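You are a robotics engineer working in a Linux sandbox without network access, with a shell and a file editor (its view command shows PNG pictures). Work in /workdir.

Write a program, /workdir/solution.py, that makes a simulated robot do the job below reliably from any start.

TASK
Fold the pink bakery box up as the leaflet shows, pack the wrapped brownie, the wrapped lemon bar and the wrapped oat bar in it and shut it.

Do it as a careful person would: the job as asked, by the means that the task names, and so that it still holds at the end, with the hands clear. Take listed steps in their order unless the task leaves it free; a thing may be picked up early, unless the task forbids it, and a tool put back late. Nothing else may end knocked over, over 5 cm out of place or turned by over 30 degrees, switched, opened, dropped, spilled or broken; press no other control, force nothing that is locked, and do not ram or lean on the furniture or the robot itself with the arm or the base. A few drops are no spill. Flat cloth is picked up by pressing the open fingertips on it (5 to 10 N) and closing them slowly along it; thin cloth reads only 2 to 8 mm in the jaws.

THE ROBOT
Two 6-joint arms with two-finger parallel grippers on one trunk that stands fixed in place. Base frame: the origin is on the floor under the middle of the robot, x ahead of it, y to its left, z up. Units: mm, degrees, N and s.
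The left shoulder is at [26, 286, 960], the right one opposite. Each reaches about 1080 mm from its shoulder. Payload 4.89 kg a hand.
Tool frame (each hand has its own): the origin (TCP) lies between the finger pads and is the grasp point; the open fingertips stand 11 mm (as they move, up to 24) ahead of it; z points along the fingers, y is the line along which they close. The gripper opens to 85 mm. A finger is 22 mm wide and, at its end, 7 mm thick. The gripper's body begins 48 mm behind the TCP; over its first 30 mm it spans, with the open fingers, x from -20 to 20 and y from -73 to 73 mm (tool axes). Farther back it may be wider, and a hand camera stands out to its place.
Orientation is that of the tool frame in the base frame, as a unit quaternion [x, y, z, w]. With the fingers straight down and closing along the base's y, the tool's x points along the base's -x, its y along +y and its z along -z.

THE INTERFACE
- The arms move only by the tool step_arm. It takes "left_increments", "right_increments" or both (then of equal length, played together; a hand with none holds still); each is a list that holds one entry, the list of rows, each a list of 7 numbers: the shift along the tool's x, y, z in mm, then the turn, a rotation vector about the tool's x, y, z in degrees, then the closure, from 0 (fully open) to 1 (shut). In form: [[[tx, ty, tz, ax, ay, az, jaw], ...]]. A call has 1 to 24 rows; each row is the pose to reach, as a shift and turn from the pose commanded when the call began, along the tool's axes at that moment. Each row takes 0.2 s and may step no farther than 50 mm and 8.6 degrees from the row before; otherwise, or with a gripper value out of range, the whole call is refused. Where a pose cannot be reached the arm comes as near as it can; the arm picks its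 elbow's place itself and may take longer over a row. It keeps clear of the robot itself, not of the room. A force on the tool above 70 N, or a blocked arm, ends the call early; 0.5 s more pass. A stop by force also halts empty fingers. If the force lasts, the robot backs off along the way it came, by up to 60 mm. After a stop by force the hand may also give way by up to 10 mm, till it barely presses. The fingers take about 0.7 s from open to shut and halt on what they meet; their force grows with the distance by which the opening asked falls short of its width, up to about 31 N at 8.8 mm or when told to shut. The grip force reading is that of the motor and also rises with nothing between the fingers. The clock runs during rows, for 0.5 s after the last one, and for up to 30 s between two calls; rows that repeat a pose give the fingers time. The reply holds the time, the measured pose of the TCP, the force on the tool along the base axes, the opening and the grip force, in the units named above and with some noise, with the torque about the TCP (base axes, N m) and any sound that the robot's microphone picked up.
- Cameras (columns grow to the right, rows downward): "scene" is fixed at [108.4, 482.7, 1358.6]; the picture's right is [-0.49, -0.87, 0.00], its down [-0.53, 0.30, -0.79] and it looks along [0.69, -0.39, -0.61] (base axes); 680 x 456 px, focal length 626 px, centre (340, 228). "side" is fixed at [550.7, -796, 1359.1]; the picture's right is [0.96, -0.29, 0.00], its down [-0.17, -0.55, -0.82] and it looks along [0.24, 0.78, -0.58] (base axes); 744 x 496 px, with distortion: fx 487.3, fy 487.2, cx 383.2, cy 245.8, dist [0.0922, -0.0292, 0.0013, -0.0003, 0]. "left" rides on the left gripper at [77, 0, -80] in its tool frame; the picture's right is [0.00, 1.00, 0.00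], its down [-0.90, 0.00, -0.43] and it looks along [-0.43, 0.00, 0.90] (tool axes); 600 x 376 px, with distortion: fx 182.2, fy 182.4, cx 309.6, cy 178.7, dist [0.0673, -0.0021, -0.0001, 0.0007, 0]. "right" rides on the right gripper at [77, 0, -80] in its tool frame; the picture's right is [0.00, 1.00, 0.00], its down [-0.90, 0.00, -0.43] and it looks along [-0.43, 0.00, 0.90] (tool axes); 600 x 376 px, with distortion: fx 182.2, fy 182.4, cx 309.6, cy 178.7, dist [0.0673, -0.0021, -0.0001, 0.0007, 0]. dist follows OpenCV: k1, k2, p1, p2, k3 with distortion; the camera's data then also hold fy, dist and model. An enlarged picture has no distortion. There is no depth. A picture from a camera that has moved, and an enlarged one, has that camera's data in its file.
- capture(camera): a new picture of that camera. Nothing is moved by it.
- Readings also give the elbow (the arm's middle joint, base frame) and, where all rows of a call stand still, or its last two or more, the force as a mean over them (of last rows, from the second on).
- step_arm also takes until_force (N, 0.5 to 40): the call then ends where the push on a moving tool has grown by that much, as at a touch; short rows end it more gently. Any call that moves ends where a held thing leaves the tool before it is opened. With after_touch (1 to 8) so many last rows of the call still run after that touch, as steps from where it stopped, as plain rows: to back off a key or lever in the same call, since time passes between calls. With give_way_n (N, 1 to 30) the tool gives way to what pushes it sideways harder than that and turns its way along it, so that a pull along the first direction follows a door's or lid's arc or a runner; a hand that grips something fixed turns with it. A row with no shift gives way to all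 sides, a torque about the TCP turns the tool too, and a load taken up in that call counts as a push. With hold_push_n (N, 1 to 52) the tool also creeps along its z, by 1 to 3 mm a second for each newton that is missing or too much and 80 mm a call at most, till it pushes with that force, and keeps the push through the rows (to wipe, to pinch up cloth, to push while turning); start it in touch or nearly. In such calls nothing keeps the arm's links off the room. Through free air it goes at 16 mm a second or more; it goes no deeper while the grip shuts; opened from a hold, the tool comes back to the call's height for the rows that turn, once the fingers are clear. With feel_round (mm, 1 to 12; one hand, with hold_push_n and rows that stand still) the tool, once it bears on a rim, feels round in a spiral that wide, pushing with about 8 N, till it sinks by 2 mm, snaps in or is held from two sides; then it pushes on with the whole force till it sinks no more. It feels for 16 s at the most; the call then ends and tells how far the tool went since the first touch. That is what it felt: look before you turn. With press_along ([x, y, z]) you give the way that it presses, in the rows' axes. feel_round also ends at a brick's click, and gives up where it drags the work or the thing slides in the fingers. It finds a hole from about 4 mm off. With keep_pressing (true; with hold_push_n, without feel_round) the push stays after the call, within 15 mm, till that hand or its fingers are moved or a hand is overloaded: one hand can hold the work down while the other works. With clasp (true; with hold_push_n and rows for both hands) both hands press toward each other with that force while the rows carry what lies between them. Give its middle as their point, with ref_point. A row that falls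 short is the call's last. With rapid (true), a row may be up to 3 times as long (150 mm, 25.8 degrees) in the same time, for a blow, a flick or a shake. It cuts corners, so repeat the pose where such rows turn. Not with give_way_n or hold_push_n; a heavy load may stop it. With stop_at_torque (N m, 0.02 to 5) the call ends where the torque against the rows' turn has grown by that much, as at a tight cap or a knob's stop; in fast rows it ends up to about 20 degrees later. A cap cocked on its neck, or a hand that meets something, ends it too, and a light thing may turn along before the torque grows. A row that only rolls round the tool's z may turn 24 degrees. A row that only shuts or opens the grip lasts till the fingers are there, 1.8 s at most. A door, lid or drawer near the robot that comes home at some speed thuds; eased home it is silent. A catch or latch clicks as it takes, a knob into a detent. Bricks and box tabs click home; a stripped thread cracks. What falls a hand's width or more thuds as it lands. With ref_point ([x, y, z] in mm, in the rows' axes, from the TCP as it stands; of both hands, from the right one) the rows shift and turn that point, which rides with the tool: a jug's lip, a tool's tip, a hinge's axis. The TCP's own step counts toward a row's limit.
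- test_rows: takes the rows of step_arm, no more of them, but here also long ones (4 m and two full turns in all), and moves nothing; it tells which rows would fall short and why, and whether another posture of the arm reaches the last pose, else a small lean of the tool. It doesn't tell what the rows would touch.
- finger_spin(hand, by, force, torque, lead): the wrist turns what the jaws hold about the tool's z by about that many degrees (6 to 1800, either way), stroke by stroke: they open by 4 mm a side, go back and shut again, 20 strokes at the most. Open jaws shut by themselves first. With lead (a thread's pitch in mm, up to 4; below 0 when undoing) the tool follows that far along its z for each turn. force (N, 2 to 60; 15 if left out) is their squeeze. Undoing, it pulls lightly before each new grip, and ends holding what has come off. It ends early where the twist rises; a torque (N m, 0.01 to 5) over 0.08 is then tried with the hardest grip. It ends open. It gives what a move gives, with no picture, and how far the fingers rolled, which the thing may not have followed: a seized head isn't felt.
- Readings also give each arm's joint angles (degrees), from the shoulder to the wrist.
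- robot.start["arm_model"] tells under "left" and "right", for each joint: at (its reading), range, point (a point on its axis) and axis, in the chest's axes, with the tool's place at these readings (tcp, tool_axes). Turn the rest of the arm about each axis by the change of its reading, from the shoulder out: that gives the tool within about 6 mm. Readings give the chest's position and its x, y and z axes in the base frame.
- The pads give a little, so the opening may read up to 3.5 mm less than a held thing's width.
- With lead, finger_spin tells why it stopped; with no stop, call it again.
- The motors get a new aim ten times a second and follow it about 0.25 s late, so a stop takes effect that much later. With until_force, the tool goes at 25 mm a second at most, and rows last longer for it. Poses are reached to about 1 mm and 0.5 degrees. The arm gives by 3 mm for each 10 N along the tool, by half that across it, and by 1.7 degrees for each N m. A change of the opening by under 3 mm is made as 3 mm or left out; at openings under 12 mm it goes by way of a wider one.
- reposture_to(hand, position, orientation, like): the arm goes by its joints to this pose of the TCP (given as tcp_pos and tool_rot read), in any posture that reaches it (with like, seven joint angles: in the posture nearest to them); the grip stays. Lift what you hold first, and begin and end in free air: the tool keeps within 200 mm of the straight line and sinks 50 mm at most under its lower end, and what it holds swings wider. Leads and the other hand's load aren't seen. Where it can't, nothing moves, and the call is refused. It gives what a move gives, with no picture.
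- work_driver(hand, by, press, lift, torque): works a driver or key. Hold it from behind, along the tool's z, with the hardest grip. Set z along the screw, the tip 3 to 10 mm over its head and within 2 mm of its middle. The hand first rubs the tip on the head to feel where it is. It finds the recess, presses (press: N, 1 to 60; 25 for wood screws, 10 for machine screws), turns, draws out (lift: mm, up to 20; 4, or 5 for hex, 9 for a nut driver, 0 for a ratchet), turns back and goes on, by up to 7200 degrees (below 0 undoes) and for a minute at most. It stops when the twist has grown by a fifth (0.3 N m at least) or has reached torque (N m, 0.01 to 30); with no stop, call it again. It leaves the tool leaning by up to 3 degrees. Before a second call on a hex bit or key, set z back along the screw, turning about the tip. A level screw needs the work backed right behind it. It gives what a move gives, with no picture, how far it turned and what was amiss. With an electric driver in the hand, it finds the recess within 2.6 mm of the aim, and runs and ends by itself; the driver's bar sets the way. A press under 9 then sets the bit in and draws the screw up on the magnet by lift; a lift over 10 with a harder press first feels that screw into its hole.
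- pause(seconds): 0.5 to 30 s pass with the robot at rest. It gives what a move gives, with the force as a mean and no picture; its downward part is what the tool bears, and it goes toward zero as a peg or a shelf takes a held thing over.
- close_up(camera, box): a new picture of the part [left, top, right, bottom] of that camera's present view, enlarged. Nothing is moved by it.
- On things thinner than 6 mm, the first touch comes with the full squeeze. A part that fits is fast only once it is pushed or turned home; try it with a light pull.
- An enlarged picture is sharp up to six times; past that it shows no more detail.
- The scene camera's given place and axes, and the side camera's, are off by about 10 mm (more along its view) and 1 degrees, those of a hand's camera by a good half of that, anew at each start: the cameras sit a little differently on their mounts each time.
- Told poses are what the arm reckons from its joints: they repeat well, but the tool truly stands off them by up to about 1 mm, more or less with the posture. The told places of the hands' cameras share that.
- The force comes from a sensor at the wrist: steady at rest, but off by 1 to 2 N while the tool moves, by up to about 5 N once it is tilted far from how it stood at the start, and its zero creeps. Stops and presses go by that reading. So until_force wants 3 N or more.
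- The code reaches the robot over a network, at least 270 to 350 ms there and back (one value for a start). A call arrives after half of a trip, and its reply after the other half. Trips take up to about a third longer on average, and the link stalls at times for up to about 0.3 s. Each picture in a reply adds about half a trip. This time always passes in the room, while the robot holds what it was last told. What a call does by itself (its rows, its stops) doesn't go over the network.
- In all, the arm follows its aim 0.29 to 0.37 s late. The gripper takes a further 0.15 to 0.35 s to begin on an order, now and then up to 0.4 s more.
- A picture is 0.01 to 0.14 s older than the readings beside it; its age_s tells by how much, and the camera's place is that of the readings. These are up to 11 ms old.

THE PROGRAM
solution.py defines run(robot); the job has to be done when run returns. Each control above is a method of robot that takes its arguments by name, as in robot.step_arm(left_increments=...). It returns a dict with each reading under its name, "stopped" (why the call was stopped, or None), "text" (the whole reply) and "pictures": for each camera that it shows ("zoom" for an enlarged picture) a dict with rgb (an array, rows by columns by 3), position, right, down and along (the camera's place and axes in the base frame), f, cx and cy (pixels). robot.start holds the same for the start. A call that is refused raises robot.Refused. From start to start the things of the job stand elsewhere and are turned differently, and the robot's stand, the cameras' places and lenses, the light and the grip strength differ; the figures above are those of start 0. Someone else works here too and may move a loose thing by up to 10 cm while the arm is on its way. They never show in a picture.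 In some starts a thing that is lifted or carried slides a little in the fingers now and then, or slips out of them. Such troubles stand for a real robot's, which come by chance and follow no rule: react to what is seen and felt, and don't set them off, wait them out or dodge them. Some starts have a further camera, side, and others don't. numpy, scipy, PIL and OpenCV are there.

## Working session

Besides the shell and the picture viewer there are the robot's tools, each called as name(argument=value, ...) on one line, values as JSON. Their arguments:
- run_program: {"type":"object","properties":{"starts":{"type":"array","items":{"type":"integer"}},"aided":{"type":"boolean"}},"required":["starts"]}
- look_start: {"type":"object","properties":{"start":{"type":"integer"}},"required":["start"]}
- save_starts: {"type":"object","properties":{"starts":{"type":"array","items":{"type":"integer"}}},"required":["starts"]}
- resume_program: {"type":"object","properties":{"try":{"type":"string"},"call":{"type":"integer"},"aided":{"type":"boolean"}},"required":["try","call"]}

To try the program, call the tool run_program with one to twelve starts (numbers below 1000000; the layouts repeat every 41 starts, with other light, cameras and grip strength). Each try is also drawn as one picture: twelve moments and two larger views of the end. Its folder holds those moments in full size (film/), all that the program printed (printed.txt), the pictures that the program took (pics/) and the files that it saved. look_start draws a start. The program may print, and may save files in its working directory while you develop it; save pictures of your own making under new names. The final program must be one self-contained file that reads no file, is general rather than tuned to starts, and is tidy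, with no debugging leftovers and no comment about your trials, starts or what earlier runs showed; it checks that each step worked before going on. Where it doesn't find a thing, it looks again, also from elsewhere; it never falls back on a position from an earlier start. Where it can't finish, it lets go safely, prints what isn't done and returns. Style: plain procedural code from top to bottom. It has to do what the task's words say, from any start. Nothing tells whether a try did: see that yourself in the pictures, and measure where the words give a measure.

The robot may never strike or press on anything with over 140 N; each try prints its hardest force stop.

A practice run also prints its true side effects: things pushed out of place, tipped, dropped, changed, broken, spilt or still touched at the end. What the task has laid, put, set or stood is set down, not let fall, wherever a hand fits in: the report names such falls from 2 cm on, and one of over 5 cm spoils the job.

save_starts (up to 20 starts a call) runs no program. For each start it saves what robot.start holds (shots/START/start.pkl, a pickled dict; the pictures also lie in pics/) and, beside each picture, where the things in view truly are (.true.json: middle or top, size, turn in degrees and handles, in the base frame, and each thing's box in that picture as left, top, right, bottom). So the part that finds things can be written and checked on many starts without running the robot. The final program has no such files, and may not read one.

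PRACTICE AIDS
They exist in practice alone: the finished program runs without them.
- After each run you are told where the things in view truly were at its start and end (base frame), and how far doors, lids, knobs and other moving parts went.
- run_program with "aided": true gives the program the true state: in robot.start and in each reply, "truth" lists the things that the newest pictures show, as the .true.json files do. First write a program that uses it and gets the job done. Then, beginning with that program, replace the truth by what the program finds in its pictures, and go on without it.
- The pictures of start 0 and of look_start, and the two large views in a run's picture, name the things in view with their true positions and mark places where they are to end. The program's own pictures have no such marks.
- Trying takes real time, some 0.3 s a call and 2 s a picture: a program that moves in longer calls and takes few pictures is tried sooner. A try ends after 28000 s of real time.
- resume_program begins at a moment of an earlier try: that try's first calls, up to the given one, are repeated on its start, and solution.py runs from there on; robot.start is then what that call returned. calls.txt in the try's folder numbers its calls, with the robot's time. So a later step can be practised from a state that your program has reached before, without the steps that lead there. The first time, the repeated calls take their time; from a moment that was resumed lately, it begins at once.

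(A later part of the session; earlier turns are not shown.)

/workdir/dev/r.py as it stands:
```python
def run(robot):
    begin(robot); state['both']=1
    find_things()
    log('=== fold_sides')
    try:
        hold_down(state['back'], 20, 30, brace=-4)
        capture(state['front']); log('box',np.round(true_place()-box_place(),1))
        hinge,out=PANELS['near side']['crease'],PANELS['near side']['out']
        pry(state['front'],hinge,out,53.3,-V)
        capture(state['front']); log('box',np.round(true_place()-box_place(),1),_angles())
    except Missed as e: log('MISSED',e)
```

```bash
cd /workdir && cat src/d_bars.py
```

```text
# ---------------------------------------------------------------- finding the things

def survey(attempt=0):
    """A picture of each half of the table; later attempts are taken from other places."""
    x, y = ((590, 330), (620, 430), (560, 230))[attempt % 3]
    travel({hand: world_pose(vec(x, side * y, TABLE + 370), lean(-X, 22), -X, 85)
            for hand, side in zip(HANDS, (1, -1))})
    return [capture(hand) for hand in HANDS]


def find_blank():
    """Find the flat blank and give the hands their roles."""
    for attempt in range(3):
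        pics = survey(attempt)
        search_box(pics, range(-180, 180, 3))
        fits = []
        for heading in known['heading'] + vec(0, 180):
            known.update(dict.fromkeys(mount('left') + mount('right'), 0.0))
            search_box(pics, heading + np.arange(-6, 7, 2))
            fits.append((fit_box(pics, PLACE + mount('left') + mount('right')), dict(known)))
        agreement, values = max(fits, key=lambda fit: fit[0])
        known.update(values)
        if agreement > 0.5:
            state['mirror'] = 1 if bearing(known['heading'])[1] > 0 else -1
            state['back'], state['front'] = HANDS[::state['mirror']]
            if calibrate(pics):
                return pics
    raise Stuck('the flat box was not found')


def in_box(bar):
    return np.abs(to_box(vec(*bar[:2], TABLE))).max() < 100


def find_loose_bars(count, pics=None):
    """Find this many bars on the table, looking from elsewhere while some are missing."""
    bars = []
    for attempt in range(3):
        pics = pics if pics and not attempt else survey(attempt)
        for pic, side in zip(pics, (1, -1)):
            for bar in find_bars(pic, (820, side * 340), 300, 350):
                if not in_box(bar) and all(np.linalg.norm((bar - b)[:2]) > 35 for b in bars):
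                    bars.append(bar)
        if len(bars) >= count:
            state['bars'], state['survey'] = bars, pics
            return
    raise Stuck(f'only {len(bars)} of {count} bars were found on the table')


def view(hand, v, angle, height):
    """A pose within reach from which the hand's camera looks down on the box."""
    side = turn(Z, angle) @ -X
    spot = np.clip(to_world((0, v, 0)) - 20 * side, (600, -300, 0), (760, 300, TABLE))
    return world_pose(within_reach(hand, spot, 830) + height * Z, -Z, side, 85)


def look(creases=()):
    """Find the box again and measure these creases."""
    front, back = state['front'], state['back']
    before, fits = dict(known), []
    for v, height in ((50, 250), (0, 340), (120, 300)):
        travel({front: view(front, v, 0, height), back: aside(back, 470)})
        pic = capture(front)
        search_box([pic], known['heading'] + np.arange(-36, 37, 3))
        fit_box([pic], PLACE)
        for name in creases:
            search_crease(pic, name)
        # Nearly shut, the lid changes the silhouette too little for a finer fit.
        fitted = PLACE + [name for name in creases if name != 'lid']
        fits.append((fit_box([pic], fitted), dict(known), pic))
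        known.update(before)
        if fits[-1][0] > 0.65:
            break
    agreement, values, pic = max(fits, key=lambda fit: fit[0])
    if agreement < 0.5:
        raise Stuck('the box was not recognised')
    known.update(values)
    return pic


def calibrate(pics):
    """Learn the cameras' mounts from more pictures of the flat blank, with the wrists turned."""
    for hand in HANDS:
        for v, angle in ((150, -75), (50, 0), (-30, 75)):
            travel({hand: view(hand, v, angle * state['mirror'], 250),
                    other(hand): aside(other(hand), 520)})
            pics = pics + [capture(hand)]
    for _ in range(2):
        agreement = fit_box(pics, PLACE + mount('left') + mount('right'))
    return agreement > 0.7


# ---------------------------------------------------------------- handling the bars

def hand_for(bar):
    return HANDS[int(bar[1] < 0)]


def bar_grip(bar, tilt=0, gap=64, above=0):
    """The hand round a bar's middle, leaning along the bar toward its own shoulder."""
    along = bearing(bar[2])
    inward = along * np.sign(along @ (shoulder(hand_for(bar)) - vec(*bar[:2], TABLE)))
    tip = vec(*bar[:2], TABLE + 5 + 11 * np.sin(np.radians(tilt)) + above)
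    return world_pose(tip, lean(inward, tilt), -along * np.sign(along[0]), 40)[:2] + (gap,)


def needed_tilt(bar):
    """The least lean at which the arm reaches a bar."""
    def stretch(tilt):
        place, tool, _ = bar_grip(bar, tilt)
        return np.linalg.norm((place - 220 * tool[:, 2] - shoulder(hand_for(bar)))[:2])

    tilts = (0, 10, 20, 30)
    return next((tilt for tilt in tilts if stretch(tilt) < 905), min(tilts, key=stretch))


def hover_over(bar, hand):
    """Come down over a bar in two stages, looking at each whether it still lies there."""
    above, been_low = 115, False
    for _ in range(6):
        travel({hand: bar_grip(bar, needed_tilt(bar), 85, above)},
               TABLE + 60 if above < 100 else None)
        pic = capture(hand)
        seen = [b for b in find_bars(pic, bar, 130, 130) if not in_box(b)
                and all(np.linalg.norm((b - o)[:2]) > 30 for o in state['bars'] if o is not bar)]
        if not seen and above > 100:
            break
        nearest = min(seen, key=lambda b: np.linalg.norm((b - bar)[:2]), default=bar)
        leeway = 5 if been_low and above > 100 else above / 5
        agrees = seen and (np.abs(wrap(nearest - bar, vec(1e4, 1e4, 180))) < leeway).all()
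        bar[:] = nearest
        been_low |= above < 100
        if agrees and been_low:
            return pic
        above = 40 if agrees else 115
    raise Missed('a bar was not where it had been seen')


def holds_bar(hand):
    """Is a bar's white band seen between the pads?"""
    pic, (place, tool, _) = capture(hand), measured(hand)
    along = unit(tool[:, 0] * (1, 1, 0))
    top = place + tool[:, 2] * tip_length(40) + (13 - 11 * abs(tool[2, 0])) * Z
    x, y = np.meshgrid(np.arange(-9, 4), np.arange(-13, 14))
    patch = project(pic, top + x[..., None] * along + y[..., None] * tool[:, 1])
    colour = np.median(sample(pic['smooth'], patch), axis=(0, 1))
    red, green, blue = np.log((colour + 8) / (pic['wood'] + 8))
    return green > 0.05 and blue - red > 0.28 and sample(pic['pink'], patch).mean() < 0


def is_brownie(pic, bar):
    """Are the bar's ends much darker than the white band round its middle?"""
    along, across = np.meshgrid(np.arange(-40, 41, 2), np.arange(-12, 13, 2))
    top = (vec(*bar[:2], TABLE + 18) + along[..., None] * bearing(bar[2])
           + across[..., None] * bearing(bar[2] + 90))
    red = sample(pic['smooth'], project(pic, top))[..., 0]
    return np.median(red[abs(along) > 22]) < 0.65 * np.median(red[abs(along) < 9])


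def grip_lightly(hand, widest, wanted):
    """Close a little farther each time, till the squeeze will do: a hard grip dents a bar."""
    for opening in np.arange(widest, 34, -0.45):
        move({hand: [(None, None, opening + 4.5)] * 3})
        move({hand: [(None, None, opening)] * 4})
        squeezes = [squeeze_of(hand)]
        while len(squeezes) < 5 and abs(np.mean(squeezes) - wanted) < 1 / len(squeezes) ** 0.5:
            pause(0.5)
            squeezes.append(squeeze_of(hand))
        if np.mean(squeezes) > wanted:
            return


def pick_up(bar):
    """Grip a bar no harder than it needs.  Gives the hand and its pose at the grip."""
    hand = hand_for(bar)
    travel({other(hand): aside(other(hand), 330)})
    for _ in range(3):
        widest, wanted = (37.3, 1.15) if is_brownie(hover_over(bar, hand), bar) else (39.3, 0.9)
        at = lambda gap, above=0: bar_grip(bar, needed_tilt(bar), gap, above)
        move({hand: [at(66, 40), at(66, 22)]}, mm=12)
        if move({hand: [at(66, 2)]}, mm=3, until_force=3.5):
            raise Missed('a finger came down on something')
        move({hand: [at(48)] * 3})
        grip_lightly(hand, widest, wanted + 0.3 * np.clip(state['slips'] - 1, 0, 3))
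        state['carrying'], grip = hand, at(state[hand][2])
        move({hand: [shifted(grip, 42 * Z)] * 2}, mm=7)
        if holds_bar(hand):
            return hand, grip
        state['slips'] += 1
        set_down(hand, grip, 60)
    raise Missed('a bar was not picked up')


def set_down(hand, goal, opening):
    """Lower the held bar until it rests, let go and lift the hand."""
    move({hand: [goal]}, mm=3, until_force=3.5)
    move({hand: [(None, None, opening)] * 4})
    state['carrying'] = None
    move({hand: [shifted(state[hand], 75 * Z)]}, mm=25)


def carry(hand, goal, by_way_of=()):
    """Bring the held bar to above its place, just over the walls, and check that it is there."""
    height = goal[0][2] + 70
    way = [(vec(*spot[:2], height), *goal[1:]) for spot in (*by_way_of, goal[0])]
    travel({hand: way[0]}, height, mm=25, deg=6)
    move({hand: way + [shifted(goal, 42 * Z)] * 3}, mm=20)
    if not holds_bar(hand) and squeeze_of(hand) < 0.9:
        state['carrying'], state['slips'] = None, state['slips'] + 1
        raise Missed('a bar slipped out of the fingers')
    state['slips'] = 0


# ---------------------------------------------------------------- making room

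def work_place():
    """Where the box must lie for both arms to reach every panel."""
    return vec(state['depth'], -105 * state['mirror'], 90 * state['mirror'])


def way_to_work_place(count):
    change = work_place() - box_place()
    return box_place() + np.outer(np.linspace(0, 1, count), (*change[:2], wrap(change[2])))


def in_the_way(bar):
    """Would the sliding blank, or the fingers that fold it, touch a bar that lies here?"""
    corners = bar_corners(bar)
    points = np.vstack([np.linspace(corners[i - 1], corners[i], 6) for i in range(4)])
    for place, margin in zip(way_to_work_place(9), (-99, 10, 15, 20, 20, 20, 20, 20, 38)):
        u, v, _ = to_box(points, place).T
        for half_width, start, end in ((145, -144, 295), (93, -199, 347)):
            if ((abs(u) < half_width + margin) & (v > start - margin) & (v < end + margin)).any():
                return True
    return False


def free_spot(bar):
    """The nearest bare wood within easy reach where a bar is out of the way."""
    hand, step = hand_for(bar), 5
    plane = grid((780, np.sign(bar[1]) * 420), 280, 330, step, 0)
    pic = state['survey'][HANDS.index(hand)]
    pixels = project(pic, plane)
    shade = np.log((sample(pic['smooth'], pixels) + 8) / (pic['wood'] + 8))
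    table = (sample(pic['pink'], pixels) != 0) & (shade[..., 2] - shade[..., 0] < 0.42)
    table |= np.linalg.norm(plane[..., :2] - bar[:2], axis=2) < 62
    table = cv2.morphologyEx(table.astype(np.uint8), cv2.MORPH_CLOSE, np.ones((5, 5)))
    room = cv2.distanceTransform(np.pad(table, 1), cv2.DIST_L2, 5)[1:-1, 1:-1] * step
    spots = plane[(room > 75) & (np.linalg.norm(plane - shoulder(hand), axis=2) < 880)][:, :2]
    for spot in spots[np.argsort(np.linalg.norm(spots - bar[:2], axis=1))]:
        spot = vec(*spot, bar[2])
        apart = all(np.linalg.norm((spot - b)[:2]) > 125 for b in state['bars'] if b is not bar)
        if apart and not any(in_the_way(spot + (0, dy, 0)) for dy in (-12, 12)):
            return spot
    raise Stuck('there is no free spot for a bar')


def shift_bar(bar):
    """Put a bar on a free spot."""
    hand, grip = pick_up(bar)
    spot = free_spot(bar)
    goal = shifted(grip, (spot - bar) * (1, 1, 0))
    carry(hand, goal)
    set_down(hand, goal, 60)
    bar[:] = spot


def clear_bars():
    for _ in range(8):
        blocking = [bar for bar in state['bars'] if in_the_way(bar) or needed_tilt(bar)]
        if not blocking:
            return
        try:
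            shift_bar(max(blocking, key=lambda bar: abs(bar[1])))
        except Missed as reason:
            let_go(reason)
            find_loose_bars(len(state['bars']))
    raise Stuck('the bars could not be moved out of the way')


def slide_box():
    """Press on both ends of the card and slide it to the work place."""
    starts = {}
    ends = {state['front']: 0 if known['wall top'] else -140,
            state['back']: 240 if known['flap'] else 290}
    for hand, v in ends.items():
        spot = to_world((0, v, 9))
        inward = shoulder(hand) - spot * (1, 1, 0) - TABLE * Z
        tilt = np.interp(np.linalg.norm(inward), (880, 980), (12, 28))
        starts[hand] = world_pose(spot, lean(inward, tilt), inward, 50)
    travel({hand: shifted(start, 14 * Z) for hand, start in starts.items()})
    move({hand: [start] for hand, start in starts.items()}, mm=6)
    press({hand: [STILL] * 5 for hand in starts}, 15)
    way = way_to_work_place(6)
    paths = {hand: [(to_world(to_box(state[hand][0]), place),
                     turn(Z, place[2] - known['heading']) @ state[hand][1], None) for place in way]
             for hand in starts}
    for path in paths.values():  # the card trails the fingers by some 12 mm
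        last = path[-1][0] - path[-2][0]
        path.append(shifted(path[-1], last * min(8, 12 / (np.linalg.norm(last) + 1e-6))))
    press(paths, 15, mm=8, deg=2.5)
    known.update(zip(PLACE, way[-1]))


def arrange(slack):
    """Clear the bars away and bring the box to the work place, within this share of its leeway."""
    for attempt in range(8):
        clear_bars()
        off = np.abs(wrap(box_place() - work_place(), vec(1e4, 1e4, 360))) / (35, 40, 8)
        if off.max() < (slack if attempt < 3 else 1):
            return
        try:
            slide_box()
        except Missed as reason:
            let_go(reason)
        look()
    raise Stuck('the box could not be slid within reach of both arms')


def let_go(reason):
    """After a miss: set down what is carried, open the hands and lift them."""
    print(f'{reason}.')
    carrier, state['carrying'] = state['carrying'], None
    state['pressing'].clear()
    if carrier:
        with suppress(Missed):
            move({carrier: [shifted(state[carrier], Z * (TABLE + 26 - state[carrier][0][2]))]},
                 mm=3, until_force=3.5)
    for hand in HANDS:
        state[hand] = place, tool, gap = measured(hand)
        rise = Z * np.clip(TABLE + 220 - place[2], 0, 70)
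        with suppress(Missed):
            move({hand: [(None, None, max(gap, 46))] * 4 + [(place + rise, tool, None)]}, mm=20)
        state[hand] = measured(hand)
```

```bash
cd /workdir && grep -n -i "grip_lightly" runs/053_start233/log.txt | head -50; ls runs/053_start233 runs/052_start233; cat runs/052_start233/printed.txt
```

```text
12:[25 60s grip_lightly] R[-229.8,-103.3,5.1] F=[-0.4,-0.9,0.6] g=42.4/0.1  
13:[26 63s grip_lightly] R[-229.8,-103.3,4.6] F=[-0.4,-0.9,0.9] g=37.5/1.0  
32:[47 106s grip_lightly] L[250.4,376.9,5.8] F=[0.0,0.0,0.3] g=44.3/0.0  
33:[48 108s grip_lightly] L[250.4,377.0,5.2] F=[-0.1,0.1,0.6] g=39.7/0.9  
38:[53 116s grip_lightly] L[250.4,376.9,5.7] F=[0.0,-0.1,0.5] g=43.5/0.0  
39:[54 118s grip_lightly] L[250.4,377.0,5.2] F=[-0.1,-0.2,0.6] g=39.2/1.8  
203:[293 823s grip_lightly] R[-99.9,-267.5,5.2] F=[0.9,-0.9,0.7] g=41.6/0.0  
204:[295 827s grip_lightly] R[-100.9,-267.8,4.8] F=[0.5,-0.5,1.1] g=35.9/1.7  
223:[317 877s grip_lightly] R[105.1,-317.7,5.9] F=[0.4,-0.5,1.5] g=44.0/0.0  
224:[318 879s grip_lightly] R[105.2,-317.6,5.4] F=[0.3,-0.5,1.5] g=39.7/1.0  
247:[345 944s grip_lightly] L[66.4,460.3,6.2] F=[-0.1,0.3,0.3] g=44.0/0.1  
248:[346 946s grip_lightly] L[66.4,460.3,5.7] F=[-0.2,0.3,0.4] g=39.7/0.9  
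runs/052_start233:
calls.txt
film
film.png
pics
printed.txt
solution.py

runs/053_start233:
c01.pkl
c02.pkl
c03.pkl
c04.pkl
c05.pkl
c06.pkl
c07.pkl
c08.pkl
c09.pkl
c10.pkl
c11.pkl
c12.pkl
c13.pkl
c14.pkl
c15.pkl
c16.pkl
c17.pkl
c19.pkl
c21.pkl
c23.pkl
c25.pkl
c27.pkl
c29.pkl
c30.pkl
c31.pkl
c32.pkl
c33.pkl
c34.pkl
c35.pkl
c36.pkl
c37.pkl
c38.pkl
c39.pkl
c40.pkl
c41.pkl
c42.pkl
c43.pkl
c44.pkl
c47.pkl
calls.txt
f02.jpg
f08.jpg
f17.jpg
f19.jpg
f21.jpg
f23.jpg
f25.jpg
f27.jpg
f29.jpg
f34.jpg
f39.jpg
f44.jpg
f47.jpg
film
film.png
log.txt
pics
printed.txt
s18_fold_sides.png
s20_fold_ears.png
s22_fold_front.png
s24_stand_back_wall.png
s26_fold_wings.png
s28_fold_flap.png
s45_pack.png
s46_shut_lid.png
solution.py
st114.pkl
st156.pkl
st194.pkl
st226.pkl
st262.pkl
st284.pkl
st364.pkl
st72.pkl
The box is folded, packed and shut.
```

```bash
cd /workdir && sed -n 18,80p runs/052_start233/calls.txt | cut -c1-160; echo ...; sed -n 320,368p runs/052_start233/calls.txt | cut -c1-160
```

```text
18 46.9 s capture
19 49.9 s step_arm
20 50.2 s capture
21 53.8 s step_arm
22 56.3 s step_arm
23 58.1 s step_arm
24 60.0 s step_arm
25 62.3 s step_arm
26 63.6 s pause
27 65.0 s pause
28 66.3 s pause
29 67.7 s pause
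30 69.3 s step_arm
31 71.4 s step_arm
32 72.7 s pause
33 74.1 s pause
34 75.4 s pause
35 76.8 s pause
36 78.8 s step_arm
37 81.2 s step_arm
38 83.1 s step_arm
39 84.4 s pause
40 85.8 s pause
41 87.2 s pause
42 88.5 s pause
43 90.3 s step_arm
44 92.4 s step_arm
45 93.8 s pause
46 95.1 s pause
47 96.5 s pause
48 97.9 s pause
49 99.7 s step_arm
50 101.8 s step_arm
51 103.6 s step_arm
52 105.0 s pause
53 106.3 s pause
54 107.7 s pause
55 109.0 s pause
56 110.7 s step_arm
57 112.9 s step_arm
58 114.3 s pause
59 115.6 s pause
60 117.0 s pause
61 118.3 s pause
62 120.0 s step_arm
63 122.1 s step_arm
64 123.4 s pause
65 124.8 s pause
66 126.1 s pause
67 127.5 s pause
68 129.2 s step_arm
69 131.4 s step_arm
70 132.8 s pause
71 134.1 s pause
72 135.5 s pause
73 136.8 s pause
74 139.3 s step_arm
75 139.6 s capture
76 141.9 s step_arm
77 144.0 s step_arm
78 144.3 s capture
79 148.4 s step_arm
80 150.7 s step_arm
...
320 871.4 s step_arm
321 871.7 s capture
322 874.7 s step_arm
323 875.0 s capture
324 877.8 s step_arm
325 880.2 s step_arm
326 881.9 s step_arm
327 883.8 s step_arm
328 886.0 s step_arm
329 887.4 s pause
330 889.0 s step_arm
331 891.3 s step_arm
332 892.7 s pause
333 894.0 s pause
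334 895.7 s step_arm
335 897.8 s step_arm
336 899.1 s pause
337 900.5 s pause
338 901.8 s pause
339 903.9 s step_arm
340 906.2 s step_arm
341 908.0 s step_arm
342 909.4 s pause
343 910.8 s pause
344 912.1 s pause
345 913.5 s pause
346 915.1 s step_arm
347 917.8 s step_arm
348 919.1 s pause
349 920.5 s pause
350 921.8 s pause
351 923.2 s pause
352 924.9 s step_arm
353 926.9 s step_arm
354 928.3 s pause
355 929.6 s pause
356 931.0 s pause
357 932.3 s pause
358 934.2 s step_arm
359 936.2 s step_arm
360 937.6 s pause
361 939.0 s pause
362 940.3 s pause
363 941.7 s pause
364 944.1 s step_arm
365 944.5 s capture
366 947.0 s step_arm
367 951.8 s step_arm
368 957.1 s step_arm
```

```bash
cd /workdir && cat src/c_move.py | sed -n 1,260p; cat src/z_hook.py; cat mk.sh
```

```text
# ---------------------------------------------------------------- moving
# A pose is (place of the TCP, the tool's axes, opening); None keeps what is commanded.

def other(hand):
    return HANDS[hand == 'left']


def own(hand):
    """The direction, in box axes, of the end of the blank at which this hand works."""
    return -V if hand == state['front'] else V


def shoulder(hand):
    """Where the arm's first axis meets the plane of the table."""
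    point = vec(*state['robot'].start['arm_model'][hand]['point'][0])
    return vec(*(point + state['robot'].start['chest position'])[:2], TABLE)


def within_reach(hand, point, reach):
    """A point of the table, drawn toward the shoulder if it lies farther off than this."""
    out = point - shoulder(hand)
    return shoulder(hand) + unit(out) * min(reach, np.linalg.norm(out))


def lean(toward, degrees):
    """The direction of fingers that point down from a wrist that leans `toward`."""
    return -Z * np.cos(np.radians(degrees)) - unit(toward) * np.sin(np.radians(degrees))


def tip_length(gap):
    """How far the fingertips stand ahead of the TCP."""
    return np.sqrt(57.1 ** 2 - (gap / 2 - 5.5) ** 2) - 32.2


def world_pose(tip, pointing, camera_side, gap):
    x = unit(camera_side - pointing * (camera_side @ pointing))
    axes = np.column_stack([x, np.cross(pointing, x), pointing])
    return tip - pointing * tip_length(gap), axes, gap


def pose(tip, pointing, camera_side, gap, pad=None):
    """A pose in box axes.  `tip` lies between the fingertips, or on the one that faces `pad`."""
    axes = box_frame()[1]
    place, tool, _ = world_pose(to_world(tip), axes @ pointing, axes @ camera_side, gap)
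    if pad is not None:
        place = place + tool[:, 1] * np.sign(tool[:, 1] @ axes @ pad) * gap / 2
    return place, tool, gap


def shifted(start, shift):
    return start[0] + shift, start[1], start[2]


def measured(hand):
    readings = state['readings']
    return (vec(*readings[hand + '_tcp_pos']),
            Rotation.from_quat(readings[hand + '_tool_rot']).as_matrix(), state[hand][2])


def tip_of(hand):
    place, tool, gap = measured(hand)
    return to_box(place + tool[:, 2] * tip_length(gap))


def force_on(hand):
    return vec(*state['readings'][hand + '_contact_force']) @ box_frame()[1]


def gap_of(hand):
    return state['readings'][hand + '_finger_gap']


def squeeze_of(hand):
    return state['readings'][hand + '_grasp_force']


def twist(start, end):
    return Rotation.from_matrix(start[1].T @ end[1]).as_rotvec(degrees=True)


def spaced(paths, mm, deg):
    """Cut the hands' paths into equally many rows of at most `mm` and `deg`."""
    rows = {hand: [state[hand]] for hand in paths}
    for i in range(max(map(len, paths.values()))):
        legs = {}
        for hand, path in paths.items():
            start, end = rows[hand][-1], path[min(i, len(path) - 1)]
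            legs[hand] = start, [a if b is None else b for a, b in zip(start, end)]
        count = max(max(np.linalg.norm(b[0] - a[0]) / mm, np.linalg.norm(twist(a, b)) / deg)
                    for a, b in legs.values())
        count = max(1, int(np.ceil(count - 1e-6)))
        for hand, (a, b) in legs.items():
            for share in np.arange(1, count + 1) / count:
                part = Rotation.from_rotvec(twist(a, b) * share, degrees=True).as_matrix()
                rows[hand].append((a[0] + (b[0] - a[0]) * share, a[1] @ part, b[2]))
    return {hand: poses[1:] for hand, poses in rows.items()}


def note(reply):
    state['readings'].update(reply)
    state['clicks'] += reply['text'].count('click')
    return reply


def follow_commands():
    """A stop resets both arms' commands; where the force does not explain an offset, adopt it."""
    for hand in set(HANDS) - state['pressing']:
        place = measured(hand)[0]
        if np.linalg.norm(place - state[hand][0]) > 2.2 + 0.5 * np.linalg.norm(force_on(hand)):
            state[hand] = place, *state[hand][1:]


def move(paths, mm=40, deg=8, **options):
    """Play the hands' paths together.  True if a touch that was asked for ended them."""
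    while all(paths.values()):
        rows = spaced(paths, mm, deg)
        call = {hand: poses[:24] for hand, poses in rows.items()}
        increments = {
            hand + '_increments': [[[*((p[0] - state[hand][0]) @ state[hand][1]).tolist(),
                                     *twist(state[hand], p).tolist(),
                                     float(np.clip(1 - p[2] / 85, 0, 1))] for p in poses]]
            for hand, poses in call.items()}
        reply = note(state['robot'].step_arm(**increments, **options))
        for hand, poses in call.items():
            state[hand] = poses[-1]
            if reply['stopped'] or 'hold_push_n' in options:
                state[hand] = measured(hand)
        if 'out of reach' in reply['text'] or 'approached' in reply['text']:
            raise Missed('a pose is out of reach')
        follow_commands()
        if not reply['stopped']:
            paths = {hand: poses[24:] for hand, poses in rows.items()}
        elif 'as was asked' in reply['text']:
            return True
        elif 'left the tool' in reply['text']:
            # Fingers that leave the card, or set a bar down, also count as having lost a load.
            left = [sum(np.linalg.norm(call[h][i][0] - state[h][0])
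                        + np.linalg.norm(twist(state[h], call[h][i])) for h in call)
                    for i in range(min(map(len, call.values())))]
            paths = {hand: poses[np.argmin(left):] for hand, poses in rows.items()}
        else:
            raise Missed(f"a move was stopped ({reply['stopped']})")
    return False


def pause(seconds):
    note(state['robot'].pause(seconds=seconds))


def press(paths, force, **options):
    """Play paths while the hands push straight down with this force."""
    state['pressing'].update(paths)
    down = -Z @ state[next(iter(paths))][1]
    move(paths, hold_push_n=force, press_along=down.tolist(), **options)


def release(hands):
    """Lift the hands that were pressing, and learn where their commands now stand."""
    hands = [hand for hand in hands if hand in state['pressing']]
    if hands:
        move({hand: [shifted(state[hand], 45 * Z)] for hand in hands})
        state.update({hand: measured(hand) for hand in hands})
        state['pressing'].difference_update(hands)


def camera_bearing(tool):
    """Where the hand's camera stands round the wrist; 0 is toward the robot."""
    return np.degrees(np.arctan2(-tool[1, 0], -tool[0, 0]))


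def travel(goals, height=None, **pace):
    """Go up, across and down.  The cameras turn by way of the robot's side, as the wrists must."""
    release(goals)
    height = height or max(TABLE + 110, np.vstack(box_rims())[:, 2].max() + 55)
    paths = {}
    for hand, goal in goals.items():
        up, over = (shifted(p, Z * max(0, height - p[0][2])) for p in (state[hand], goal))
        a, b = camera_bearing(up[1]), camera_bearing(over[1])
        halfway = up[1] @ Rotation.from_rotvec(twist(up, over) / 2, degrees=True).as_matrix()
        if abs(a - b) > 100:
            halfway = turn(Z, (a + b) / 2) @ world_pose(Z, -Z, -X, 0)[1]
        paths[hand] = [up, ((up[0] + over[0]) / 2, halfway, goal[2]), over, goal]
    move(paths, **pace)
    if any(np.linalg.norm(state[hand][0] - goal[0]) > 1 for hand, goal in goals.items()):
        move({hand: [goal] for hand, goal in goals.items()})


def aside(hand, distance):
    """A pose above the hand's own end of the work, out of the other one's way."""
    side = 1 if hand == 'left' else -1
    return world_pose(vec(660, known['y'] + side * distance, TABLE + 210), -Z, side * Y, 45)


def pin(hand, u, v, z=3, tilt=30, force=35, brace=0):
    """Hold the card down with open fingertips, drawn along u by `brace`, till they next move."""
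    at = lambda above: pose((u, v, z + above), lean(own(hand), tilt), own(hand), 45)
    raised = max(0, v - 86.6) * np.tan(np.radians(np.clip(known['back wall'], 0, 50)))
    travel({hand: at(17 + raised)})
    move({hand: [at(5)]}, mm=8)
    braced = shifted(state[hand], brace * box_frame()[1] @ U)
    press({hand: [STILL] * 6 + [braced] * (3 if brace else 0)}, force, keep_pressing=True)
    if abs(tip_of(hand)[2] - z - 4) > 7:
        raise Missed('the holding hand did not come down on the card')


def hold_down(hand, u, v, **how):
    """Move the other hand out of the way, then pin the card."""
    travel({other(hand): aside(other(hand), max(120, 190 - v * own(hand)[1]))})
    pin(hand, u, v, **how)




# ================================================================ DEV HOOK
from PIL import Image
import pickle
TR={}; TOLD={}
import builtins
def log(*a):
    with open('log.txt','a') as f: builtins.print(*a,file=f)
def print(*a):
    log('>>>',*a); builtins.print(*a)
def _truth(r):
    for t in r.get('truth') or []: TR[t['name'].replace('pink bakery box ','')]=dict(t,t=r.get('time'))
def _angles():
    o={k:t['now'] for k,t in TR.items() if 'now' in t and abs(t['now']-TOLD.get(k,0))>1.2}
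    TOLD.update(o)
    return ' '.join(''.join(w[0] for w in k.split()).upper()+f'={v:.0f}' for k,v in o.items())
def _extra(r):
    s=' | '.join(l for l in r['text'].split('\n') if not l.startswith(('time','left_','right_','chest','left joints','right joints')))
    return s.replace('the force on the tool changed by as much as was asked','touch').replace('the held thing left the tool; the commanded pose is now the measured one','LEFT')[:state.get('w',60)]
import sys
def _where():
    f=sys._getframe(2); n=[]
    while f and len(n)<4: n.append(f.f_code.co_name); f=f.f_back
    return [x for x in n if x not in ('move','_move','press','<genexpr>')][:2]
_note,_move,_capture,_fit,_pause=note,move,capture,fit_box,pause
def note(r):
    _truth(r); state['last']=r; return _note(r)
def _rep(hs,w,goal=None):
    r=state['last']; s=f"[{state['robot']._n} {r['time']:.0f}s {w[0]}]"
    for h in hs:
        s+=f" {h[0].upper()}{np.round(tip_of(h),1).tolist()}".replace(', ',',')
        if goal and goal[h][-1][0] is not None:
            e=measured(h)[0]-goal[h][-1][0]
            if np.abs(e).max()>2: s+=f" e={np.round(e@box_frame()[1]).astype(int).tolist()}".replace(', ',',')
        s+=f" F={np.round(force_on(h),1).tolist()} g={gap_of(h)}/{r.get(h+'_grasp_force')}".replace(', ',',')
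    log(s,_extra(r),_angles())
def move(paths,*a,**k):
    w=_where()
    try: return _move(paths,*a,**k)
    finally:
        if 'last' in state and (w[0] not in ('travel','release','hold_down') or state['last']['stopped'] and 'left the' not in state['last']['text'] or 'reach' in state['last']['text'] or 'hold_push_n' in k): _rep(HANDS if w[0]=='pry' and state.get('both') else paths,w,None if state.get('both') else paths)
def pause(s):
    _pause(s); _rep(HANDS,['pause'])
NP=[0]
def capture(hand):
    r=state['robot'].capture(camera=hand); _truth(r); NP[0]+=1
    p=r['pictures'][hand]; pickle.dump((p,hand,dict(known),state['mirror'],r.get('truth'),_where()),open(f'c{NP[0]:02d}.pkl','wb'))
    return dict(classify(p,hand),n=NP[0])
def true_place():
    b=TR.get('pink bakery box')
    if not b: return None
    c=vec(*b['centre']); a=known['heading']+wrap(b['yaw']+90-known['heading'],180)
    return vec(c[0],c[1],a)
def fit_box(pics,names):
    q=_fit(pics,names); t=true_place()
    cr={n:round(known[n]) for n in names if n in PANELS}
    log(f"fit#{[p['n'] for p in pics]} q={q:.2f} {np.round(box_place(),1).tolist()} err={None if t is None else np.round(box_place()-t,1).tolist()}",cr or '',np.round([known[n] for n in names if ' shift ' in n or ' turn ' in n],1).tolist() or '',_angles())
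    p=pics[-1]; im=cv2.resize(p['rgb'],None,fx=2,fy=2,interpolation=cv2.INTER_CUBIC)
    for o in box_outlines(p): cv2.polylines(im,[np.round((o*2+.5)*8).astype(np.int32)],True,(0,255,0),1,cv2.LINE_AA,3)
    Image.fromarray(im).save(f"f{p['n']:02d}.jpg",quality=85)
    return q
_find=find_bars
def find_bars(pic,*a):
    bars=_find(pic,*a); T=[np.r_[t['centre'][:2],t['yaw']] for n,t in TR.items() if n.startswith('wrapped')]
    o=''
    for b in bars:
        o+=f' {np.round(b).astype(int).tolist()}'
        if T:
            e=min(T,key=lambda t:np.hypot(*(t-b)[:2])); o+=f"e({b[0]-e[0]:.0f},{b[1]-e[1]:.0f},{wrap(b[2]-e[2],180):.0f})"
    log(f"bars#{pic['n']}",o); return bars
def snap(name,at=(0,0,30),size=400,cam='side'):
    rb=state['robot']; c=state.setdefault('cams',{}).get(cam) or rb.start.get('pictures',{}).get(cam)
    if c is None: c=rb.capture(camera=cam)['pictures'][cam]
    state['cams'][cam]=c
    d=to_world(at)-c['position']; z=d@c['along']
    u=c['cx']+c['f']*(d@c['right'])/z; v=c['cy']+c['f']*(d@c['down'])/z; w=size/2*c['f']/z
    H,W=c['rgb'].shape[:2]
    try: r=rb.close_up(camera=cam,box=[int(max(0,u-w)),int(max(0,v-w*.67)),int(min(W,u+w)),int(min(H,v+w*.67))])
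    except Exception as e: log('snap',e); return
    _truth(r); NP[0]+=1; Image.fromarray(r['pictures']['zoom']['rgb']).save(f"s{NP[0]:02d}_{name}.png"); log('snap',name,_angles())
def true_bars():
    log('true bars',{n.split()[1]:(np.round(to_box(t['centre'])).tolist(),round(wrap(t['yaw']-known['heading'],180)),t.get('tilt')) for n,t in TR.items() if n.startswith('wrapped')})
_sc=search_crease
def search_crease(pic,name):
    _sc(pic,name)
    if _where()[0]=='stand_back_wall': log('crease',name,known[name])
def _wrapstage(name):
    f=globals()[name]
    def g(*a,**k):
        log(f"=== {name} at call {state['robot']._n} t={state['readings']['time']:.0f}")
        pickle.dump((dict(known),{k:v for k,v in state.items() if k not in('robot','survey','last','readings','cams')}),open(f"st{state['robot']._n}.pkl",'wb'))
        try: return f(*a,**k)
        finally:
            try: snap(name,(0,60,30),560,'side' if 'side' in state['robot'].start.get('pictures',{}) else 'scene')
            except Exception as e: log('snap failed',e)
    globals()[name]=g
for _n in 'fold_sides fold_ears fold_front stand_back_wall fold_wings fold_flap pack shut_lid'.split(): _wrapstage(_n)
_holds=holds_bar
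def holds_bar(*a):
    r=_holds(*a); log('holds',r); true_bars(); return r
#!/bin/bash
# mk.sh dev : main + hook + dev/r.py ; mk.sh hook : main + hook ; mk.sh : main only
cd /workdir
case "$1" in
dev) cat src/[a-y]_*.py src/z_hook.py dev/r.py > solution.py;;
hook) cat src/[a-y]_*.py src/z_hook.py > solution.py;;
*) cat src/[a-y]_*.py > solution.py;;
esac
python3 -m py_compile solution.py
```

```bash
cd /workdir && sed -n 8,48p runs/053_start233/log.txt | cut -c1-170; echo ....; sed -n 198,252p runs/053_start233/log.txt | cut -c1-170
```

```text
bars#10  [602, -350, 178]e(0,-1,0)
[22 54s pick_up] R[-229.7,-103.3,32.4] F=[0.6,0.2,0.8] g=65.9/0.1  
[23 57s pick_up] R[-229.9,-103.2,12.1] F=[-0.3,-0.3,0.1] g=65.9/0.1  
[24 58s pick_up] R[-229.8,-103.3,6.0] F=[-0.4,-0.5,0.6] g=48.1/0.1  
[25 60s grip_lightly] R[-229.8,-103.3,5.1] F=[-0.4,-0.9,0.6] g=42.4/0.1  
[26 63s grip_lightly] R[-229.8,-103.3,4.6] F=[-0.4,-0.9,0.9] g=37.5/1.0  
[27 64s pause] L[99.7,325.7,210.1] F=[-0.0,0.4,0.2] g=45.1/0.0 R[-229.8,-103.3,4.6] F=[-0.2,-0.7,1.4] g=37.5/0.7  
[28 65s pause] L[99.7,325.7,210.1] F=[0.2,0.3,0.5] g=45.1/0.0 R[-229.8,-103.3,4.6] F=[-0.4,-0.6,1.2] g=37.5/1.2  
[29 67s pause] L[99.7,325.7,210.1] F=[-0.2,0.5,0.5] g=45.1/0.1 R[-229.8,-103.3,4.6] F=[-0.2,-0.7,1.1] g=37.5/1.6  
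[30 68s pause] L[99.6,325.8,210.1] F=[-0.1,0.4,0.5] g=45.1/0.1 R[-229.8,-103.3,4.6] F=[-0.5,-0.6,0.9] g=37.5/1.3  
[31 70s pick_up] R[-229.7,-103.0,46.9] F=[0.2,0.3,-0.2] g=37.5/0.7  
holds True
true bars {'brownie': ([-229.0, -103.0, 51.0], 57, 0), 'lemon': ([-81.0, -285.0, 9.0], -46, 0), 'oat': ([252.0, 377.0, 9.0], -49, 0)}
[34 75s carry] R[-236.5,-140.0,46.7] F=[0.0,-0.4,1.0] g=37.5/0.2  
holds True
true bars {'brownie': ([-236.0, -140.0, 51.0], 57, 0), 'lemon': ([-81.0, -285.0, 9.0], -46, 0), 'oat': ([252.0, 377.0, 9.0], -49, 0)}
[36 80s set_down] R[-236.4,-140.1,4.5] F=[0.1,-0.5,1.0] g=37.5/1.6  
[37 82s set_down] R[-236.4,-140.1,8.5] F=[0.0,-0.5,1.2] g=60.5/0.0  
[38 84s set_down] R[-236.6,-139.9,83.1] F=[0.8,0.1,0.5] g=60.5/0.0  
bars#13  [762, 310, 72]e(-1,-1,0)
bars#14  [762, 310, 72]e(-1,-1,0)
[44 100s pick_up] L[250.7,377.0,32.3] F=[-0.1,0.2,0.3] g=66.4/0.1  
[45 102s pick_up] L[250.9,376.9,12.5] F=[-0.3,-0.3,0.5] g=66.4/0.1  
[46 104s pick_up] L[250.4,376.9,6.4] F=[-0.2,0.1,0.4] g=48.3/0.1  
[47 106s grip_lightly] L[250.4,376.9,5.8] F=[0.0,0.0,0.3] g=44.3/0.0  
[48 108s grip_lightly] L[250.4,377.0,5.2] F=[-0.1,0.1,0.6] g=39.7/0.9  
[49 110s pause] L[250.4,377.0,5.2] F=[-0.1,-0.2,0.8] g=39.7/0.7 R[-243.9,-238.0,209.9] F=[-0.6,-0.4,0.4] g=45.6/0.0  
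[50 111s pause] L[250.4,377.0,5.2] F=[-0.1,-0.1,0.6] g=39.7/0.5 R[-243.9,-238.0,209.9] F=[-0.4,-0.5,0.4] g=45.6/0.1  
[51 112s pause] L[250.4,377.0,5.2] F=[-0.1,-0.0,0.7] g=39.7/0.9 R[-243.9,-238.0,209.9] F=[-0.4,-0.6,0.7] g=45.6/0.0  
[52 114s pause] L[250.4,377.0,5.2] F=[-0.1,-0.1,0.5] g=39.7/0.9 R[-243.9,-238.0,209.9] F=[-0.3,-0.5,0.6] g=45.6/0.1  
[53 116s grip_lightly] L[250.4,376.9,5.7] F=[0.0,-0.1,0.5] g=43.5/0.0  
[54 118s grip_lightly] L[250.4,377.0,5.2] F=[-0.1,-0.2,0.6] g=39.2/1.8  
[55 119s pause] L[250.4,377.0,5.2] F=[-0.1,-0.0,0.9] g=39.2/2.5 R[-243.9,-238.0,209.9] F=[-0.5,-0.6,0.5] g=45.6/0.1  
[56 122s pick_up] L[250.5,377.1,46.5] F=[0.1,0.1,-0.8] g=39.2/1.9  
holds True
true bars {'brownie': ([-236.0, -140.0, 9.0], 57, 0), 'lemon': ([-81.0, -285.0, 9.0], -46, 0), 'oat': ([252.0, 377.0, 50.0], -49, 0)}
[59 126s carry] L[269.9,412.0,46.6] F=[-0.0,0.4,-0.2] g=39.2/1.7  
holds True
true bars {'brownie': ([-236.0, -140.0, 9.0], 57, 0), 'lemon': ([-81.0, -285.0, 9.0], -46, 0), 'oat': ([271.0, 412.0, 51.0], -49, 0)}
[61 131s set_down] L[270.2,411.6,5.2] F=[0.3,-0.2,0.9] g=39.2/1.9  
[62 133s set_down] L[270.2,411.6,9.0] F=[-0.2,0.0,0.4] g=59.9/0.1  
....
bars#30  [617, -385, 178]e(2,0,0)
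bars#31  [617, -387, 178]e(2,-2,0)
[290 816s pick_up] R[-100.1,-267.5,32.4] F=[0.1,-0.7,1.2] g=66.7/0.2  
[291 819s pick_up] R[-99.6,-267.5,12.2] F=[0.4,-1.0,1.1] g=66.7/0.1  
[292 820s pick_up] R[-99.9,-267.5,6.1] F=[0.6,-1.1,0.8] g=48.9/0.0  
[293 823s grip_lightly] R[-99.9,-267.5,5.2] F=[0.9,-0.9,0.7] g=41.6/0.0  
[295 827s grip_lightly] R[-100.9,-267.8,4.8] F=[0.5,-0.5,1.1] g=35.9/1.7  
[296 828s pause] L[-37.2,330.4,211.0] F=[0.0,0.3,0.0] g=44.8/0.0 R[-100.9,-267.8,4.8] F=[0.5,-0.6,1.0] g=35.9/1.9  
[297 829s pause] L[-37.2,330.4,211.0] F=[-0.1,0.3,0.1] g=44.8/0.0 R[-100.9,-267.8,4.8] F=[0.7,-0.8,0.8] g=35.9/2.1  
[298 832s pick_up] R[-100.8,-267.7,46.3] F=[0.2,-0.6,0.0] g=35.9/1.4  
holds True
true bars {'brownie': ([-104.0, -268.0, 50.0], 86, 0), 'lemon': ([104.0, -316.0, 9.0], -17, 0), 'oat': ([68.0, 465.0, 9.0], -20, 0)}
[302 845s carry] R[-33.1,0.1,49.3] F=[-0.1,0.1,0.9] g=35.9/1.4  
holds True
true bars {'brownie': ([-33.0, -3.0, 54.0], 0, 0), 'lemon': ([104.0, -316.0, 9.0], -17, 0), 'oat': ([68.0, 465.0, 9.0], -20, 0)}
[304 849s set_down] R[-32.2,0.1,7.7] F=[-0.1,-0.5,1.3] g=35.9/1.6  
[305 851s set_down] R[-32.2,0.1,8.8] F=[0.3,-0.7,0.8] g=45.1/0.1  
[306 853s set_down] R[-33.1,0.2,83.9] F=[0.9,-0.5,0.5] g=45.1/0.0  
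fit#[34] q=0.66 [708.4, -115.8, 92.0] err=[3.4, 0.2, 0.0]   
fit#[34] q=0.76 [708.5, -115.8, 91.9] err=[3.5, 0.2, -0.1] {'back wall': 22}  
bars#35  [824, -430, 74]e(1,-2,-1)
bars#36  [824, -430, 74]e(1,-2,-1)
[314 871s pick_up] R[105.0,-317.7,32.4] F=[1.2,-0.6,0.6] g=65.9/0.1  
[315 873s pick_up] R[105.1,-317.8,12.5] F=[0.5,-1.1,1.2] g=65.9/0.0  
[316 875s pick_up] R[105.1,-317.6,6.6] F=[0.3,-0.4,1.3] g=48.1/0.1  
[317 877s grip_lightly] R[105.1,-317.7,5.9] F=[0.4,-0.5,1.5] g=44.0/0.0  
[318 879s grip_lightly] R[105.2,-317.6,5.4] F=[0.3,-0.5,1.5] g=39.7/1.0  
[319 880s pause] L[-38.0,330.4,210.7] F=[0.1,0.4,-0.2] g=44.8/0.0 R[105.2,-317.6,5.4] F=[0.3,-0.3,1.5] g=39.7/1.5  
[320 882s pause] L[-38.0,330.4,210.7] F=[0.0,0.4,0.1] g=44.8/0.0 R[105.2,-317.6,5.4] F=[0.3,-0.2,1.6] g=39.7/1.3  
[321 883s pause] L[-38.0,330.4,210.7] F=[0.1,0.6,0.1] g=44.8/0.0 R[105.2,-317.6,5.4] F=[0.4,-0.7,1.4] g=39.7/1.6  
[322 884s pause] L[-38.0,330.4,210.7] F=[0.0,0.5,0.0] g=44.8/0.0 R[105.2,-317.6,5.4] F=[0.4,-0.3,1.5] g=39.7/1.3  
[323 887s pick_up] R[104.8,-317.7,46.8] F=[1.3,-0.5,-0.3] g=39.7/1.6  
holds True
true bars {'brownie': ([-33.0, -2.0, 12.0], 0, 0), 'lemon': ([105.0, -316.0, 50.0], -18, 0), 'oat': ([68.0, 465.0, 9.0], -20, 0)}
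[327 897s carry] R[32.9,0.1,50.1] F=[0.5,-0.7,0.0] g=39.7/1.8  
holds True
true bars {'brownie': ([-33.0, -2.0, 12.0], 0, 0), 'lemon': ([33.0, 2.0, 53.0], 0, 0), 'oat': ([68.0, 465.0, 9.0], -20, 0)}
[329 902s set_down] R[33.2,-0.1,8.3] F=[0.4,-1.2,2.3] g=39.7/2.3  
[330 904s set_down] R[33.2,-0.1,9.1] F=[0.5,-1.0,1.2] g=45.6/0.0  
[331 906s set_down] R[33.1,-0.3,83.5] F=[1.1,-1.5,0.0] g=45.6/0.0  
fit#[39] q=0.74 [708.4, -115.7, 91.9] err=[3.4, 0.3, -0.1]   
fit#[39] q=0.73 [708.5, -115.7, 91.9] err=[3.5, 0.3, -0.1] {'back wall': 22}  
[335 918s spread_bars] R[0.2,0.0,8.7] F=[0.3,-1.1,1.2] g=0.0/24.5  
[336 923s spread_bars] R[-0.4,0.0,79.7] F=[1.6,-0.8,-0.3] g=35.9/0.0  
bars#40  [760, 350, 72]e(-1,-1,0)
bars#41  [760, 348, 72]e(-1,-3,0)
[342 938s pick_up] L[66.8,460.5,33.0] F=[0.1,-0.2,0.2] g=65.9/0.0  
[343 941s pick_up] L[66.6,460.5,13.0] F=[0.0,0.0,0.3] g=65.9/0.1  
[344 943s pick_up] L[66.4,460.3,6.9] F=[-0.1,0.2,0.0] g=48.1/0.0  
[345 944s grip_lightly] L[66.4,460.3,6.2] F=[-0.1,0.3,0.3] g=44.0/0.1  
[346 946s grip_lightly] L[66.4,460.3,5.7] F=[-0.2,0.3,0.4] g=39.7/0.9  
[347 948s pause] L[66.4,460.3,5.7] F=[-0.2,0.0,0.4] g=39.7/1.3 R[-59.3,-327.9,209.9] F=[1.2,-0.7,0.9] g=44.8/0.1  
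[348 949s pause] L[66.4,460.3,5.7] F=[-0.1,0.3,0.5] g=39.7/1.2 R[-59.3,-327.9,209.9] F=[1.4,-0.8,1.0] g=44.8/0.0  
[349 950s pause] L[66.4,460.3,5.7] F=[-0.2,0.3,0.3] g=39.7/1.4 R[-59.3,-327.9,209.9] F=[1.0,-0.8,1.2] g=44.8/0.1  
[350 952s pause] L[66.4,460.3,5.7] F=[-0.5,0.4,0.2] g=39.7/1.1 R[-59.3,-327.9,209.9] F=[1.1,-0.9,1.1] g=44.8/0.1  
```

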